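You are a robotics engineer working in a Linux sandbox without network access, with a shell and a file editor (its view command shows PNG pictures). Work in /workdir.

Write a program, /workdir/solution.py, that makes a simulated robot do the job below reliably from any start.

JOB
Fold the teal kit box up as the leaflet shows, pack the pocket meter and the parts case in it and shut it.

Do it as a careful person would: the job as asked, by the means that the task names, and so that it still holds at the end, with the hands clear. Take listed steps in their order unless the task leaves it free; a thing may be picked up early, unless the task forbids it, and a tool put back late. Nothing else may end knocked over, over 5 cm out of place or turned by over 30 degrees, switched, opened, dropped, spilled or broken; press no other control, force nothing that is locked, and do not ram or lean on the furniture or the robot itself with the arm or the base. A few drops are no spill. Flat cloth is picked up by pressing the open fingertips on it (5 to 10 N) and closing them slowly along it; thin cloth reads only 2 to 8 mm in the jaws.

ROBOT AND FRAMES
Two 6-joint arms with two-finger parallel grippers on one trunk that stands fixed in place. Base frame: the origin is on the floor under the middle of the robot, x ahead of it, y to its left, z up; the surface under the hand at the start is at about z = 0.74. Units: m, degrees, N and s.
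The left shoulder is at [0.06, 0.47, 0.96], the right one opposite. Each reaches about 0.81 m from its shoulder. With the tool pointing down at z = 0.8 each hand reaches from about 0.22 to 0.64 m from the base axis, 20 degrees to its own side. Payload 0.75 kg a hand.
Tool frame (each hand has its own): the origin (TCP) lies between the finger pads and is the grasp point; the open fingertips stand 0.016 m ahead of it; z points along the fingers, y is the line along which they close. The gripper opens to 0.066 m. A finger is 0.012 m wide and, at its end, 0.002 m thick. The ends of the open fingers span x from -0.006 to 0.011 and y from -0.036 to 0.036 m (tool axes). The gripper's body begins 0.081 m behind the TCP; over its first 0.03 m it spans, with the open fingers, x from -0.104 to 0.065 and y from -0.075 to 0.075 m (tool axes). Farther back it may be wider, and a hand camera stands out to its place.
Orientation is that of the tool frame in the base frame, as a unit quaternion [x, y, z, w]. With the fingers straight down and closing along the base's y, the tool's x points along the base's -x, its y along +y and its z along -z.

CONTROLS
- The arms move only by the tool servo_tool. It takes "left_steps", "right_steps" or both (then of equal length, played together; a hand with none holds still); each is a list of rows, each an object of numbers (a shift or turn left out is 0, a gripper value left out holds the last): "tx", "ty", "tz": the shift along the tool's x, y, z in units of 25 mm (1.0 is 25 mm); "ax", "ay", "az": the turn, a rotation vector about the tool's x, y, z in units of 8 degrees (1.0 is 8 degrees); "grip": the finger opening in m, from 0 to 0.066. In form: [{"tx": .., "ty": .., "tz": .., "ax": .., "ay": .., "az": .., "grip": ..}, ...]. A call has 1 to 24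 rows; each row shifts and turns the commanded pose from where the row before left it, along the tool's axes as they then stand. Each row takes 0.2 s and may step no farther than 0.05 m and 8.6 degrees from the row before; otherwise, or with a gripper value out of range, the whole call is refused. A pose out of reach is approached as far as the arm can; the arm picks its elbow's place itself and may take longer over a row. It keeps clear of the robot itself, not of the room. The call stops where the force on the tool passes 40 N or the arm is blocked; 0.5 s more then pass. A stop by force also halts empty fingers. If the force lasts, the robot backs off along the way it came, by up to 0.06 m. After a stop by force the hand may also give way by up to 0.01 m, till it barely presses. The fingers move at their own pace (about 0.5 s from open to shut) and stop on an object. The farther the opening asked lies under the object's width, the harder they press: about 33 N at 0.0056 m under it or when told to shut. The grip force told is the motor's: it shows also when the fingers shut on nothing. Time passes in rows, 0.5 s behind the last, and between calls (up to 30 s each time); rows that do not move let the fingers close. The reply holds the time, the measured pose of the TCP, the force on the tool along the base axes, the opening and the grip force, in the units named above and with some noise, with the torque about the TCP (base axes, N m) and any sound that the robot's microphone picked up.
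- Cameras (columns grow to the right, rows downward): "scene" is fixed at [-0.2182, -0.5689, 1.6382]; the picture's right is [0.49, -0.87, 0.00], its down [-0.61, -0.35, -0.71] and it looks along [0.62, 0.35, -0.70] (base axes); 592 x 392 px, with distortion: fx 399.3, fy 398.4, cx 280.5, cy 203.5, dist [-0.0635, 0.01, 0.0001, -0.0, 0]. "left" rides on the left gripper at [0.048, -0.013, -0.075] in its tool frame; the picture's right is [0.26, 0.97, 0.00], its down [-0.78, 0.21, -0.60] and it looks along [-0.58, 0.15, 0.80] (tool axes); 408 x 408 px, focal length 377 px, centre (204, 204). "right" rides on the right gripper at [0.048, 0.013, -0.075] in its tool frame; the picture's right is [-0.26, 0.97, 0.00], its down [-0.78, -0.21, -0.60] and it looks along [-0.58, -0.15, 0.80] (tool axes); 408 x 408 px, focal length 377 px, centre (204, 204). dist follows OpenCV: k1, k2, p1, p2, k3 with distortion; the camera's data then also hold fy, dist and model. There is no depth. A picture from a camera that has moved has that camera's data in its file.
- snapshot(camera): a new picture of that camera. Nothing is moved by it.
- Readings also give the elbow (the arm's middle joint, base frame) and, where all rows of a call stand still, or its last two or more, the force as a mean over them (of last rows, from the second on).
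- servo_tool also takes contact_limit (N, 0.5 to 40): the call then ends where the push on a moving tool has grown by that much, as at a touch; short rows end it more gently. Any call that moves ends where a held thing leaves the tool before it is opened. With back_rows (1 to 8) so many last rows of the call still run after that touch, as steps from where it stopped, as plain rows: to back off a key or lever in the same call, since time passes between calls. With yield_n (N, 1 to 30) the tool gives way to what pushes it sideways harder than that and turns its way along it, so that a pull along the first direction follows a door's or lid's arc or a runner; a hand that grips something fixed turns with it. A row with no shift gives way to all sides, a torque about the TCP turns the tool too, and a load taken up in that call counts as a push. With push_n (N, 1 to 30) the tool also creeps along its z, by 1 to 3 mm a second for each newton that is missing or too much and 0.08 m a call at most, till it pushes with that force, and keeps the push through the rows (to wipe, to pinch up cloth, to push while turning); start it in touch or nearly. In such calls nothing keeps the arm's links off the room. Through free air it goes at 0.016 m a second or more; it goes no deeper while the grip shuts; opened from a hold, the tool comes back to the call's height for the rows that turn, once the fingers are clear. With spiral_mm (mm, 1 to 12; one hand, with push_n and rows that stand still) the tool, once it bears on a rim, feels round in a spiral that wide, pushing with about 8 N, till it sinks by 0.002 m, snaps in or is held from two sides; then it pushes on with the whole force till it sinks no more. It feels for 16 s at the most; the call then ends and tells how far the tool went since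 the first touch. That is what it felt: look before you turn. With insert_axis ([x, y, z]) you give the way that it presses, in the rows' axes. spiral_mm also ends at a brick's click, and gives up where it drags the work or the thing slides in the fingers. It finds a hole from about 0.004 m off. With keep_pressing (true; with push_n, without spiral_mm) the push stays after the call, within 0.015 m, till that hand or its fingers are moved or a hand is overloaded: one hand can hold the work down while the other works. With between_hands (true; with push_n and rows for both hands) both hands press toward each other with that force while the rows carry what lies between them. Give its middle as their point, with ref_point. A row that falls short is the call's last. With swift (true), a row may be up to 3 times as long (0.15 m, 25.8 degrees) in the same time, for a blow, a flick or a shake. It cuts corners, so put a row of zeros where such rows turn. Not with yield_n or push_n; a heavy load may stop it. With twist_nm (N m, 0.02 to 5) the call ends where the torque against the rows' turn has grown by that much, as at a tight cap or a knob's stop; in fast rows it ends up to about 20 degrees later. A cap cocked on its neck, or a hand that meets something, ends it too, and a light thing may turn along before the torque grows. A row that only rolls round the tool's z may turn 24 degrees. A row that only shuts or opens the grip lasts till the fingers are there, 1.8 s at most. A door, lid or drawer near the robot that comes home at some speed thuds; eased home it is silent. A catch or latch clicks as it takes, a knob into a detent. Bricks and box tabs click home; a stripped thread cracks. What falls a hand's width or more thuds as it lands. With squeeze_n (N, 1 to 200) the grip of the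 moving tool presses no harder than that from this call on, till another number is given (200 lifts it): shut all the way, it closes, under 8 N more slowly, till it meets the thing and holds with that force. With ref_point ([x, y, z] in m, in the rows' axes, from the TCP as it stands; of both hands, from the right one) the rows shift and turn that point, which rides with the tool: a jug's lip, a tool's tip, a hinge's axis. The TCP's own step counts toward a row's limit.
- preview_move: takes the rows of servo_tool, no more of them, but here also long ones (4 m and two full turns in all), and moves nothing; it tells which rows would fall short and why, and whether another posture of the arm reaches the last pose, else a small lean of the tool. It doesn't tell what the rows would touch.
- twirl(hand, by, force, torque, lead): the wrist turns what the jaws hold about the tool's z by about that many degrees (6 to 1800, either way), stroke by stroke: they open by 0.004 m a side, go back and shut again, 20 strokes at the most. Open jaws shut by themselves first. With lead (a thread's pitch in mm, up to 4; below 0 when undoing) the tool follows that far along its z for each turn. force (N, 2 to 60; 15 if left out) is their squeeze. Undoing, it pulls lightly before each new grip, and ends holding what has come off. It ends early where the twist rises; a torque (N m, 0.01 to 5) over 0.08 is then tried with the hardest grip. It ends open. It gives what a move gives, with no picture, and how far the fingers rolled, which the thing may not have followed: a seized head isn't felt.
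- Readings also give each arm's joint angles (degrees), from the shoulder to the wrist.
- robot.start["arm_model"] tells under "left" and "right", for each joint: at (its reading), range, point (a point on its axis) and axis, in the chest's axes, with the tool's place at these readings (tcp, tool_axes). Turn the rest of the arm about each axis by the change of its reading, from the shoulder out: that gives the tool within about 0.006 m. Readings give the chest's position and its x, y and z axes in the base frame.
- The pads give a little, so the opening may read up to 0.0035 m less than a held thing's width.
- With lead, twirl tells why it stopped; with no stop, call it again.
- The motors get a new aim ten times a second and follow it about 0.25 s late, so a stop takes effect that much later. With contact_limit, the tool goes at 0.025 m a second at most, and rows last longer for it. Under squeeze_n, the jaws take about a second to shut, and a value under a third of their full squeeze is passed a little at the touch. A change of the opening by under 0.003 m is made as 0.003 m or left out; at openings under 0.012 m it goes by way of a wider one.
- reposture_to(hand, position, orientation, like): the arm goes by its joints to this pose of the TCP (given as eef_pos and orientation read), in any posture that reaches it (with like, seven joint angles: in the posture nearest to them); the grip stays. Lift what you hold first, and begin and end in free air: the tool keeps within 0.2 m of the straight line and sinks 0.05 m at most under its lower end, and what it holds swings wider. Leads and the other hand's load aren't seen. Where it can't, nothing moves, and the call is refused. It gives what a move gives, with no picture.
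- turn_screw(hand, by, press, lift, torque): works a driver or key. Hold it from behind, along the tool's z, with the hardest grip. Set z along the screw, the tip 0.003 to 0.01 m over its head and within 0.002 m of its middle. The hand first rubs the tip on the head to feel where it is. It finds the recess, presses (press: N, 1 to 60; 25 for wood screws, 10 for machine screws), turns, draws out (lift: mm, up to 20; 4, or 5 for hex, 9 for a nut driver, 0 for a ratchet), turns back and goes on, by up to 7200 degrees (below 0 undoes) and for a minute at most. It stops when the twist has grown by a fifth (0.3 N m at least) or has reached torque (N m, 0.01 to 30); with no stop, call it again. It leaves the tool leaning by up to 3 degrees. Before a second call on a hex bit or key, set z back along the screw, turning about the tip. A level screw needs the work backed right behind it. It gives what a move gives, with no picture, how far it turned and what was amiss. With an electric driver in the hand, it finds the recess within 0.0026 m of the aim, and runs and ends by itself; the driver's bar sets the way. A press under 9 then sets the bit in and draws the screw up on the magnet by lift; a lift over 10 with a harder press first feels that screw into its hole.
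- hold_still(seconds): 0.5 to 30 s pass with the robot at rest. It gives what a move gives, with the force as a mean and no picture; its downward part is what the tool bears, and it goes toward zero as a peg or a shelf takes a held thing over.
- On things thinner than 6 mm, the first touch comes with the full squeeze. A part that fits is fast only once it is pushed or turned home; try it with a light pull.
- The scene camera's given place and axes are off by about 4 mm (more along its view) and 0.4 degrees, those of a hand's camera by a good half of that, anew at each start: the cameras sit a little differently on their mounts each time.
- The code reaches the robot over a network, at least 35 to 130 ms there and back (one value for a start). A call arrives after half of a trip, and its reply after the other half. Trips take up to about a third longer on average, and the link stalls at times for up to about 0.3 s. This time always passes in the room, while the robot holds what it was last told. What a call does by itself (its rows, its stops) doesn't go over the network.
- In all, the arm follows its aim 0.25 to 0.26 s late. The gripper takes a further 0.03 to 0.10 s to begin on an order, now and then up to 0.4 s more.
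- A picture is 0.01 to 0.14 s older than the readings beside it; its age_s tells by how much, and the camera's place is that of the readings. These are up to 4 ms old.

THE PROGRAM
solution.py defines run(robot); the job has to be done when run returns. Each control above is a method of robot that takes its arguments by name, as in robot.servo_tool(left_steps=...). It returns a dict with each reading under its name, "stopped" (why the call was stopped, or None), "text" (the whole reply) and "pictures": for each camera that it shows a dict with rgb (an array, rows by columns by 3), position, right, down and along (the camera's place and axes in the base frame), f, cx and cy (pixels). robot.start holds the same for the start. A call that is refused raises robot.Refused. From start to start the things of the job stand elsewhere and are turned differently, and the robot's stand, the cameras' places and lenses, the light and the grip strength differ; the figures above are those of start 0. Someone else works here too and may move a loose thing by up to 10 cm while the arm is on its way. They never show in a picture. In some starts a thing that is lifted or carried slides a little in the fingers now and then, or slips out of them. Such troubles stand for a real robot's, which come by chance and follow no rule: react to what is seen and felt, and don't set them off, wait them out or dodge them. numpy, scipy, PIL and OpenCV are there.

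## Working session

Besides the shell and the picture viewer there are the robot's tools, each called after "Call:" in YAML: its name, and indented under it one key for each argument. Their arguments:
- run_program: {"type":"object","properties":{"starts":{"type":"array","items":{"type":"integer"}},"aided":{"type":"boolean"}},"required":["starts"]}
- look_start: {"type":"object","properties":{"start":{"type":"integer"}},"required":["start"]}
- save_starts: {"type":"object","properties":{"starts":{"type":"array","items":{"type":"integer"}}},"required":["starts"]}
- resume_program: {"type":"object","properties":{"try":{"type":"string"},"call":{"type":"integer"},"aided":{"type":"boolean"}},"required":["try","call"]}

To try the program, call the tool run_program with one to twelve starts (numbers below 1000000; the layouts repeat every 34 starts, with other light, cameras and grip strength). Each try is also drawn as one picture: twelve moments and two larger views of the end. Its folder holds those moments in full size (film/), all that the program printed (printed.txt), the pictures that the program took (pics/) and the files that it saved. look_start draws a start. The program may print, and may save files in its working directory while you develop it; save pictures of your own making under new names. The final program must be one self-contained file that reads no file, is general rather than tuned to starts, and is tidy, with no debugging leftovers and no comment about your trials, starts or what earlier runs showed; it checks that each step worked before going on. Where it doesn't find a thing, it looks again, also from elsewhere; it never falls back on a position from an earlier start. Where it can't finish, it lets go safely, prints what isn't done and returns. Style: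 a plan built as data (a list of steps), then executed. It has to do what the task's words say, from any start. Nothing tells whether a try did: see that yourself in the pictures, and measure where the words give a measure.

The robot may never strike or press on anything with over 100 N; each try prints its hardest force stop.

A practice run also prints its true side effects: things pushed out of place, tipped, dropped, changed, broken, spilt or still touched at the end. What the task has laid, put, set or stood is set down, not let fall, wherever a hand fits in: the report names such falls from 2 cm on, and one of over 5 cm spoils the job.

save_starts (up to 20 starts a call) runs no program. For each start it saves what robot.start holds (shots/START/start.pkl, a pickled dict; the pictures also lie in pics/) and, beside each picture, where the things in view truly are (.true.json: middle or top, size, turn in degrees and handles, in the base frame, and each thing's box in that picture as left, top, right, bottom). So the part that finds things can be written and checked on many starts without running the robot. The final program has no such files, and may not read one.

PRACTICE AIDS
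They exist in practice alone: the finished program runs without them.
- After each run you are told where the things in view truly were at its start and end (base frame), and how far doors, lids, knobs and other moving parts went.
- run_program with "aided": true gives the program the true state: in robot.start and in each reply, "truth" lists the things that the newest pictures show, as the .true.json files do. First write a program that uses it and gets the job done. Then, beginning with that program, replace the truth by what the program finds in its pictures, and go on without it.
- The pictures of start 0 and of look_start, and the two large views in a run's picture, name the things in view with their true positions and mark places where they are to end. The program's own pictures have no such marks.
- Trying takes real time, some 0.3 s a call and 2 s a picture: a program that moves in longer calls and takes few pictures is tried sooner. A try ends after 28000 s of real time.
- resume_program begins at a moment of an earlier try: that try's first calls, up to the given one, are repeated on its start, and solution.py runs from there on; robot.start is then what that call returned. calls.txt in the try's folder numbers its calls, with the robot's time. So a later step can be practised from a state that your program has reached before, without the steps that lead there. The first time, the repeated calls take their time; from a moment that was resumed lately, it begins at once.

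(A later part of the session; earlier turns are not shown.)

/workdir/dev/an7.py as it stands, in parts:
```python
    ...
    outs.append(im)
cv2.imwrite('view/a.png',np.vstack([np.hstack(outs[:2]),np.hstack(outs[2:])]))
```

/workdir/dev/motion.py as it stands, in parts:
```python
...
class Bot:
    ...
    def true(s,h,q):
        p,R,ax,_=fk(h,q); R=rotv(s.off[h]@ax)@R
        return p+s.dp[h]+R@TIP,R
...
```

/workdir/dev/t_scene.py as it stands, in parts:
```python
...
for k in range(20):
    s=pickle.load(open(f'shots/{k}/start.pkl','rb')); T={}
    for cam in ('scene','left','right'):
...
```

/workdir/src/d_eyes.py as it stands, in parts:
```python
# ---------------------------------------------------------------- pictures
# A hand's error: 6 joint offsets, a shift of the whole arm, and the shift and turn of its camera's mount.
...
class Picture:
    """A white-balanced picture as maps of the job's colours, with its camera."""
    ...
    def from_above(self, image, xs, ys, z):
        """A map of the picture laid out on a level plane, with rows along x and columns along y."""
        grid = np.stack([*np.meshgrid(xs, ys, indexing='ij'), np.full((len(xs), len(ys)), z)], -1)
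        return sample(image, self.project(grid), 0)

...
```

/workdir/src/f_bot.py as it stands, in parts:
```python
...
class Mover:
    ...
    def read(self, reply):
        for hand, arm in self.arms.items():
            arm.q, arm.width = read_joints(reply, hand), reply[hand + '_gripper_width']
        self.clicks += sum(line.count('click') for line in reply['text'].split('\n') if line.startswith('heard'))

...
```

```bash
cd /workdir; for n in 045 046 047 048 049 050 051; do echo "== $n"; cut -c1-170 runs/${n}_start0/out.txt | sed 's/| box/|/; s/, 0.74.\]/]/' | head -30; done
```

```text
== 045
#193 start l tip [-3.7 82.7 4.8] err [-0.7 -2.4 0.3] 0.4d F [-0.4 1.4 -0.3] w8.2 | [0.374, -0.003] -179.0 0 fw=90 iw=110 lbe=90 lfe=90 ls=90 rbe=90 rfe=90 rs=9
#194 light l tip [-3.9 82.8 4.9] err [-0.9 -2.3 0.4] 0.2d F [1.2 -2.3 0.3] w8.2 | [0.374, -0.003] -179.0 0 fw=90 iw=110 lbe=90 lfe=90 ls=90 rbe=90 rfe=90 rs=90
24.6
#195 pressed l tip [-3.8 82.8 4.8] err [-0.8 -2.3 3.3] 0.2d F [2.9 -5.6 5.9] w8.2 | [0.374, -0.003] -179.0 0 fw=90 iw=110 lbe=90 lfe=90 ls=90 rbe=90 rfe=90 rs=
#196 open l tip [-2.8 85.8 4.7] err [0.2 0.8 0.2] 0.4d F [-0.4 1.7 -1.2] w30.4 | [0.374, -0.003] -179.0 0 fw=90 iw=108 lbe=90 lfe=90 ls=90 rbe=90 rfe=90 rs=90 
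#199 up l tip [-2.4 84.6 75.8] err [0.6 -0.5 1.3] 0.3d F [-0.7 1.7 -7.8] w30.4 | [0.374, -0.003] -179.0 0 fw=90 iw=108 lbe=90 lfe=90 ls=90 rbe=90 rfe=90 rs=90 
#202  r tip [-2.9 -23.8 96.5] err [-0.1 2.4 1.3] 0.5d F [-1.6 -1.7 -8.5] w0.0 | [0.373, -0.002] -179.0 0 fw=90 iw=108 lbe=90 lfe=90 ls=90 rbe=90 rfe=90 rs=90 w
== 046
#196 start l tip [-3.5 84.3 4.9] err [-0.6 -0.7 0.4] 0.1d F [-4.0 6.5 -1.4] w30.4 | [0.374, -0.003] -179.0 0 fw=90 iw=109 lbe=90 lfe=90 ls=90 rbe=90 rfe=93 rs=
#198 light l tip [-4.1 82.4 5.3] err [-2.1 -1.6 -2.2] 0.1d F [-1.6 0.6 -1.1] w9.0 | [0.373, -0.002] -179.0 0 fw=90 iw=109 lbe=90 lfe=90 ls=90 rbe=90 rfe=93 rs=
3.0
#199 pressed l tip [-4.0 82.3 3.0] err [-2.0 -1.7 -0.5] 0.1d F [-6.6 7.7 1.5] w9.4 | [0.373, -0.002] -179.0 0 fw=90 iw=101 lbe=90 lfe=90 ls=90 rbe=90 rfe=93 rs
3.5
#200 open l tip [-3.7 83.6 2.9] err [-1.7 -0.5 -1.6] 0.2d F [9.1 -12.3 -0.3] w30.0 | [0.373, -0.002] -179.0 0 fw=90 iw=100 lbe=90 lfe=90 ls=90 rbe=90 rfe=93 rs
#203 up l tip [-2.0 83.5 75.0] err [-0.0 -0.5 0.5] 0.2d F [-0.5 2.2 -7.9] w30.0 | [0.373, -0.002] -179.0 0 fw=90 iw=100 lbe=90 lfe=90 ls=90 rbe=90 rfe=93 rs=90
#206  r tip [-1.9 -24.4 96.6] err [0.9 1.7 1.4] 0.5d F [-0.6 -1.1 -8.4] w0.0 | [0.373, -0.002] -179.0 0 fw=90 iw=100 lbe=90 lfe=90 ls=90 rbe=90 rfe=93 rs=90 wt
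== 047
   tight fly -11
   hands near 4
#209 above l tip [0.3 82.0 56.3] err [0.3 1.0 -0.7] 0.4d F [2.6 -3.6 4.6] w50.3 | [0.373, -0.002] -179.0 0 fw=90 iw=100 lbe=90 lfe=90 ls=90 rbe=90 rfe=93 rs=90
   >> ['heard: click, click']
#210 press 4 l tip [-0.5 82.2 53.0] err [-0.5 1.2 0.7] 0.3d F [-1.2 1.4 5.9] w49.9 | [0.373, -0.002] -179.0 0 fw=90 iw=98 lbe=90 lfe=90 ls=90 rbe=90 rfe=93 rs=
#211 press 8 l tip [0.2 80.6 52.9] err [0.2 -0.4 1.2] 0.2d F [4.7 -7.7 9.1] w50.3 | [0.373, -0.002] -179.0 0 fw=90 iw=98 lbe=90 lfe=90 ls=90 rbe=90 rfe=93 rs=9
#212 press 12 l tip [0.2 80.6 52.9] err [0.2 -0.4 1.9] 0.2d F [1.6 -0.1 11.2] w50.3 | [0.373, -0.002] -179.0 0 fw=90 iw=98 lbe=90 lfe=90 ls=90 rbe=90 rfe=93 rs
#213 press 16 l tip [0.2 80.8 52.4] err [0.2 -0.2 2.1] 0.2d F [6.9 -7.3 14.6] w50.3 | [0.373, -0.002] -179.0 0 fw=90 iw=93 lbe=90 lfe=90 ls=90 rbe=90 rfe=93 rs
#214 press 20 l tip [0.2 80.7 51.8] err [0.2 -0.3 2.1] 0.2d F [1.0 -1.4 17.5] w50.3 | [0.373, -0.002] -179.0 0 fw=90 iw=91 lbe=90 lfe=90 ls=90 rbe=90 rfe=93 rs
   hands near -23
== 048
#221 hold l tip [-0.1 19.1 4.2] err [-1.5 1.3 0.9] 0.5d F [-3.3 4.5 14.4] w65.9 | [0.374, -0.004] -179.0 0 fw=89 iw=90 lbe=90 lfe=90 ls=90 rbe=90 rfe=90 rs=90 
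#224 hold r tip [-1.5 -196.1 3.8] err [-3.0 -1.3 0.5] 0.7d F [-3.9 -3.0 17.1] w65.1 | [0.374, -0.003] -179.0 0 fw=89 iw=90 lbe=90 lfe=90 ls=90 rbe=90 rfe=90 rs
#225 dragged l tip [-4.7 26.6 5.2] err [-2.5 3.7 0.9] 1.3d F [9.2 -14.7 0.8] w65.9 | [0.361, 0.083] -179.0 0 fw=89 iw=90 lbe=90 lfe=90 ls=90 rbe=90 rfe=90 rs=9
#225 dragged r tip [-8.4 -189.5 3.1] err [-2.5 -0.8 -1.2] 0.2d F [-6.9 -12.6 9.2] w65.9 | [0.361, 0.083] -179.0 0 fw=89 iw=90 lbe=90 lfe=90 ls=90 rbe=90 rfe=90
#234 hold l tip [-17.6 -174.1 11.4] err [0.8 1.4 5.8] 0.2d F [-4.8 11.5 33.3] w0.0 | [0.359, 0.084] -179.0 0 fw=89 iw=90 lbe=89 lfe=90 ls=90 rbe=92 rfe=90 rs=9
#238 touch r tip [98.2 -237.3 5.6] err [-4.2 -0.1 3.1] 1.4d F [13.1 2.8 0.9] w50.3 | [0.359, 0.085] -180.0 0 fw=89 iw=90 lbe=89 lfe=90 ls=90 rbe=96 rfe=90 rs=9
#239 lifted r tip [79.1 -226.9 28.6] err [-21.5 6.6 -3.3] 3.7d F [18.5 15.7 -5.6] w49.5 | [0.358, 0.086] 177.0 0 fw=89 iw=90 lbe=89 lfe=90 ls=90 rbe=94 rfe=90 
#240 off r tip [125.9 -231.8 29.5] err [0.3 0.0 0.6] 0.1d F [-21.1 -14.5 1.8] w49.5 | [0.358, 0.086] 177.0 0 fw=89 iw=90 lbe=89 lfe=90 ls=90 rbe=95 rfe=90 rs=9
#242 touch r tip [102.8 -226.0 5.8] err [-12.8 6.5 3.4] 2.1d F [2.1 1.6 1.8] w49.5 | [0.358, 0.086] 177.0 0 fw=89 iw=90 lbe=89 lfe=90 ls=90 rbe=95 rfe=90 rs=92
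#243 lifted r tip [73.9 -217.5 29.7] err [-21.9 6.6 -2.5] 3.4d F [7.4 7.0 -7.1] w49.5 | [0.358, 0.085] 176.0 0 fw=89 iw=90 lbe=89 lfe=90 ls=90 rbe=94 rfe=90 rs
#244 off r tip [130.7 -227.6 28.8] err [1.1 1.0 -0.1] 0.1d F [-19.5 -15.4 2.0] w49.5 | [0.358, 0.085] 176.0 0 fw=89 iw=90 lbe=89 lfe=90 ls=90 rbe=95 rfe=90 rs=
#246 touch r tip [106.2 -222.8 5.8] err [-13.5 6.6 3.4] 2.0d F [3.5 1.7 -0.2] w49.5 | [0.358, 0.085] 176.0 0 fw=89 iw=90 lbe=89 lfe=90 ls=90 rbe=94 rfe=90 rs=9
#247 lifted r tip [77.5 -214.8 28.8] err [-21.6 6.3 -3.4] 3.5d F [18.2 15.8 -5.8] w49.5 | [0.358, 0.084] 175.0 0 fw=89 iw=90 lbe=89 lfe=90 ls=90 rbe=94 rfe=90 
#248 off r tip [134.7 -224.6 31.0] err [1.2 0.7 2.1] 0.3d F [-20.2 -16.4 2.8] w49.5 | [0.358, 0.084] 175.0 0 fw=89 iw=90 lbe=89 lfe=90 ls=90 rbe=94 rfe=90 rs=9
== 049
#222 hold l tip [-1.7 8.2 2.6] err [-1.6 3.1 -0.4] 0.8d F [-1.4 1.1 19.8] w65.5 | [0.373, -0.002] -179.0 0 
#226 touch r tip [1.4 -311.1 6.2] err [1.4 3.3 3.8] 0.6d F [-2.4 -4.0 3.0] w50.3 | [0.373, -0.002] -179.0 0 
#227 lifted r tip [0.1 -248.0 166.2] err [-1.4 5.0 0.3] 1.0d F [0.3 -1.1 -9.5] w49.9 | [0.373, -0.002] -179.0 0 
#228 off r tip [-0.9 -324.2 28.6] err [-0.9 0.2 -0.3] 0.3d F [3.0 1.3 6.2] w49.9 | [0.373, -0.002] -179.0 0 
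#230 touch r tip [0.9 -310.9 5.5] err [0.9 3.5 3.1] 0.8d F [-0.2 -2.2 3.9] w49.9 | [0.373, -0.002] -179.0 0 
#231 lifted r tip [-0.3 -249.4 165.4] err [-1.1 3.4 0.2] 0.4d F [0.3 -2.5 -9.9] w49.9 | [0.373, -0.002] -179.0 0 bw=24 ld=21 lf=2
#232 off r tip [-1.3 -323.5 30.7] err [-1.3 0.9 1.8] 0.3d F [3.6 2.3 5.5] w49.9 | [0.373, -0.002] -179.0 0 bw=3 ld=2
#234 touch r tip [0.7 -309.6 5.7] err [0.7 4.8 3.3] 0.8d F [-5.3 -2.2 2.8] w49.9 | [0.373, -0.002] -179.0 0 ld=1
#235 lifted r tip [-0.7 -247.9 165.2] err [-1.4 3.6 -0.2] 0.5d F [-0.5 -2.9 -10.5] w49.9 | [0.373, -0.002] -179.0 0 bw=25 ld=20 lf=2
#236 off r tip [-0.4 -323.8 30.4] err [-0.4 0.6 1.5] 0.8d F [3.4 2.3 5.4] w49.9 | [0.373, -0.002] -179.0 0 bw=4 ld=3
== 050
   >> ['stopped in row 1 (right hand): the force on the tool passed its limit at 40 N (the readings are from after the stop); the commanded pose is now the measured one']
9 [ 379. -352.  740.] 1.2 1.2 1.1 1.1 1.1 1.1 1.1 1.2 1.2 1.2 1.1 1.3
   >> ['stopped in row 1 (right hand): the force on the tool passed its limit at 46 N (the readings are from after the stop); the commanded pose is now the measured one']
   >> ['stopped in row 1 (right hand): the force on the tool passed its limit at 40 N (the readings are from after the stop); the commanded pose is now the measured one']
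9 [ 379. -332.  740.] 3.8 3.6 3.5 3.5 3.5 3.6 3.6 3.4 3.4 3.4 3.5 3.4
   >> ['stopped in row 1 (right hand): the force on the tool passed its limit at 40 N (the readings are from after the stop); the commanded pose is now the measured one']
4 [ 379. -352.  740.] 1.3 1.2 1.1 1.1 1.0 1.0 1.1 1.1 1.0 1.0 1.0 1.2
   >> ['stopped in row 1 (right hand): the force on the tool passed its limit at 40 N (the readings are from after the stop); the commanded pose is now the measured one']
   >> ['stopped in row 1 (right hand): the force on the tool passed its limit at 45 N (the readings are from after the stop); the commanded pose is now the measured one']
20 [ 379. -352.  740.] 1.9 1.7 1.7 1.7 1.7 1.9 1.8 1.8 1.6 1.8 1.8 1.7
9 [ 479. -330.  740.] 1.0 0.9 0.9 0.8 0.7 0.7 0.7 0.9 0.8 0.8 0.8 1.7
== 051
#227 touch 1.2 r tip [1.2 -310.5 5.1] err [1.2 1.9 0.5] 0.6d F [4.7 -6.8 4.2] w51.1 | [0.373, -0.002] -179.0 0 
#228 lifted r tip [-0.1 -243.3 172.1] err [-1.3 3.3 0.6] 0.5d F [-1.0 -1.2 -9.2] w49.9 | [0.373, -0.002] -179.0 0 ld=4
#229 off r tip [0.5 -324.6 29.5] err [0.5 -0.2 0.6] 0.2d F [3.0 2.5 5.6] w49.9 | [0.373, -0.002] -179.0 0 ld=4
#232 beside r tip [1.8 -338.9 18.6] err [1.8 -0.6 2.4] 0.4d F [-14.9 -1.6 16.0] w39.0 | [0.373, -0.002] -179.0 0 ld=4
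#233 scooped r tip [-0.3 -288.8 104.1] err [-0.3 -0.2 -1.1] 0.2d F [10.9 -2.5 -10.9] w39.8 | [0.373, -0.002] -179.0 0 bw=8 ld=17
#234 upright r tip [3.5 -86.6 229.8] err [3.5 -4.0 1.1] 0.7d F [-11.1 -16.7 -4.1] w2.0 | [0.373, -0.002] -179.0 0 bw=64 ld=33 lf=-5
#238 out r tip [-0.9 -255.9 226.8] err [-0.8 0.5 -0.1] 0.3d F [-0.4 0.9 -10.5] w39.8 | [0.373, -0.002] -179.0 0 bw=28 ld=15
#241 wing astride r tip [112.9 -217.8 110.0] err [-0.1 0.2 0.5] 0.2d F [-15.5 -3.4 3.4] w49.9 | [0.373, -0.002] -179.0 0 bw=28 ld=15
#242 gripped r tip [113.3 -217.5 109.7] err [0.3 0.6 0.2] 0.3d F [-0.7 0.0 0.9] w2.0 | [0.373, -0.002] -179.0 0 bw=30 ld=11
#243 turned r tip [60.7 -201.2 129.8] err [-1.3 0.9 -0.5] 1.8d F [16.0 5.1 -7.1] w2.0 | [0.374, -0.002] -178.0 0 bw=28 llw=116 ld=11 lf=-5
#244 dwelt r tip [59.8 -201.8 129.7] err [-2.2 0.3 -0.6] 1.2d F [13.0 5.1 -7.5] w2.0 | [0.374, -0.002] -178.0 0 bw=29 llw=116 ld=10 lf=-6
#247 out r tip [91.6 -242.2 167.2] err [0.0 -0.3 -0.0] 0.3d F [-0.6 1.1 -7.4] w29.6 | [0.373, -0.002] -179.0 0 bw=28 llw=67 ld=11 lf=-1
#250 wing astride r tip [-113.5 -223.1 104.0] err [-0.5 -0.9 -0.2] 0.1d F [-8.5 -3.6 6.1] w49.9 | [0.373, -0.002] -179.0 0 bw=23 llw=67 ld=10 lf=-1
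#251 gripped r tip [-112.9 -222.3 102.9] err [0.1 -0.1 -1.4] 0.2d F [-2.5 0.0 -0.4] w2.0 | [0.373, -0.002] -179.0 0 bw=26 llw=67 ld=12 lf=-1
#252 turned r tip [-71.9 -208.2 123.3] err [-4.4 -1.3 -2.3] 2.5d F [-15.2 -8.0 4.6] w2.0 | [0.374, -0.001] -179.0 0 bw=34 llw=67 ld=2 lf=-27 rlw=117
#253 dwelt r tip [-71.2 -207.9 124.0] err [-2.6 -0.9 -1.6] 1.5d F [-9.5 -5.9 3.9] w2.0 | [0.375, -0.001] -179.0 0 bw=36 llw=67 ld=-2 lf=-26 rlw=119
#256 out r tip [-94.2 -248.6 160.9] err [-0.6 0.5 -0.1] 0.3d F [-1.8 1.7 -10.7] w30.0 | [0.375, -0.001] -179.0 0 bw=27 llw=67 ld=4 lf=-12 rlw=68
#259 flap astride r tip [-0.9 -283.1 115.5] err [-0.9 -0.5 -0.7] 0.2d F [3.9 -1.2 4.9] w65.9 | [0.375, -0.001] -179.0 0 bw=27 llw=67 ld=4 lf=-12 rlw=68
#260 gripped r tip [-1.1 -282.2 115.5] err [-1.1 0.4 -0.8] 0.3d F [-1.9 0.7 -0.7] w2.0 | [0.375, -0.001] -179.0 0 bw=25 llw=67 ld=5 lf=-12 rlw=68
#261 turned r tip [2.4 -280.8 31.0] err [1.3 4.1 1.9] 1.4d F [-8.0 -8.4 5.6] w2.0 | [0.374, -0.002] -179.0 0 llw=67 ld=4 lf=-12 rlw=68
#262 dwelt r tip [2.7 -281.4 30.1] err [1.7 4.5 1.1] 1.3d F [-5.1 -5.9 4.1] w2.0 | [0.374, -0.001] -179.0 0 llw=67 ld=4 lf=-12 rlw=68
#265 out r tip [1.2 -237.6 172.2] err [-0.8 2.1 1.2] 0.7d F [0.3 -1.4 -8.5] w29.6 | [0.373, -0.002] -179.0 0 bw=6 llw=67 ld=7 lf=-12 rlw=68
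#266  l tip [-1.5 8.5 2.6] err [-1.4 3.4 -0.4] 1.0d F [1.0 0.3 10.2] w65.9 | [0.373, -0.002] -179.0 0 bw=6 llw=67 ld=7 lf=82 rlw=68
```

```bash
cd /workdir; python3 - <<'E'
import cv2,numpy as np,glob,pickle,json
src=''.join(open(f).read() for f in sorted(glob.glob('src/[a-e]_*.py'))); exec(src)
ims=[]
for k in range(20):
    st=pickle.load(open(f'shots/{k}/start.pkl','rb')); p=Picture(st['pictures']['scene'])
    xs,ys=np.arange(0.75,0.15,-0.004),np.arange(0.7,-0.7,-0.004)
    im=np.stack([p.from_above(p.rgb[...,c],xs,ys,TABLE) for c in (2,1,0)],-1).clip(0,255).astype(np.uint8).copy()
    P=lambda x,y:(int((0.7-y)/0.004),int((0.75-x)/0.004))
    for s in (1,-1): cv2.rectangle(im,P(0.46,0.31*s),P(0.58,0.55*s),(0,0,255),1)
    cv2.putText(im,str(k),(4,14),0,0.5,(0,255,255),1); ims.append(im)
o=np.vstack([np.hstack(ims[i:i+4]) for i in range(0,20,4)]); cv2.imwrite('view/a.png',o); print(o.shape)
t=json.load(open(glob.glob('shots/1/pics/*scene*.true.json')[0])); 
print(type(t)); 
for x in (t if isinstance(t,list) else t['things']): print({k:v for k,v in x.items() if k in('name','centre','yaw','size','now')})
E
```

```text
(750, 1400, 3)
<class 'dict'>
{'name': 'teal kit box', 'centre': [0.402, -0.082, 0.742], 'size': [0.173, 0.173, 0.003], 'yaw': -161.0}
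{'name': 'pocket meter', 'centre': [0.478, 0.291, 0.748], 'size': [0.052, 0.098, 0.017], 'yaw': -125.0}
{'name': 'teal kit box inside', 'size': [0.146, 0.136], 'yaw': -161.0}
{'name': 'parts case', 'centre': [0.403, -0.377, 0.751], 'size': [0.051, 0.093, 0.017], 'yaw': -113.0}
{'name': 'teal kit box wall top', 'centre': [0.357, 0.049, 0.741], 'now': 0.0}
{'name': 'teal kit box inner wall', 'centre': [0.348, 0.075, 0.741], 'now': 0.0}
{'name': 'teal kit box front wall', 'centre': [0.366, 0.023, 0.742], 'now': 0.0}
{'name': 'teal kit box right back ear', 'centre': [0.333, -0.223, 0.741], 'now': 0.0}
{'name': 'teal kit box back wall', 'centre': [0.439, -0.187, 0.741], 'now': -0.0}
{'name': 'teal kit box right front ear', 'centre': [0.261, -0.012, 0.741], 'now': 0.0}
{'name': 'teal kit box right side', 'centre': [0.297, -0.119, 0.741], 'now': 0.0}
{'name': 'teal kit box left front ear', 'centre': [0.471, 0.06, 0.742], 'now': -0.0}
{'name': 'teal kit box right lid wing', 'centre': [0.379, -0.324, 0.741], 'now': -0.0}
{'name': 'teal kit box lid', 'centre': [0.473, -0.288, 0.741], 'now': 0.0}
{'name': 'teal kit box left side', 'centre': [0.507, -0.046, 0.742], 'now': -0.0}
{'name': 'teal kit box left back ear', 'centre': [0.543, -0.151, 0.742], 'now': 0.0}
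```

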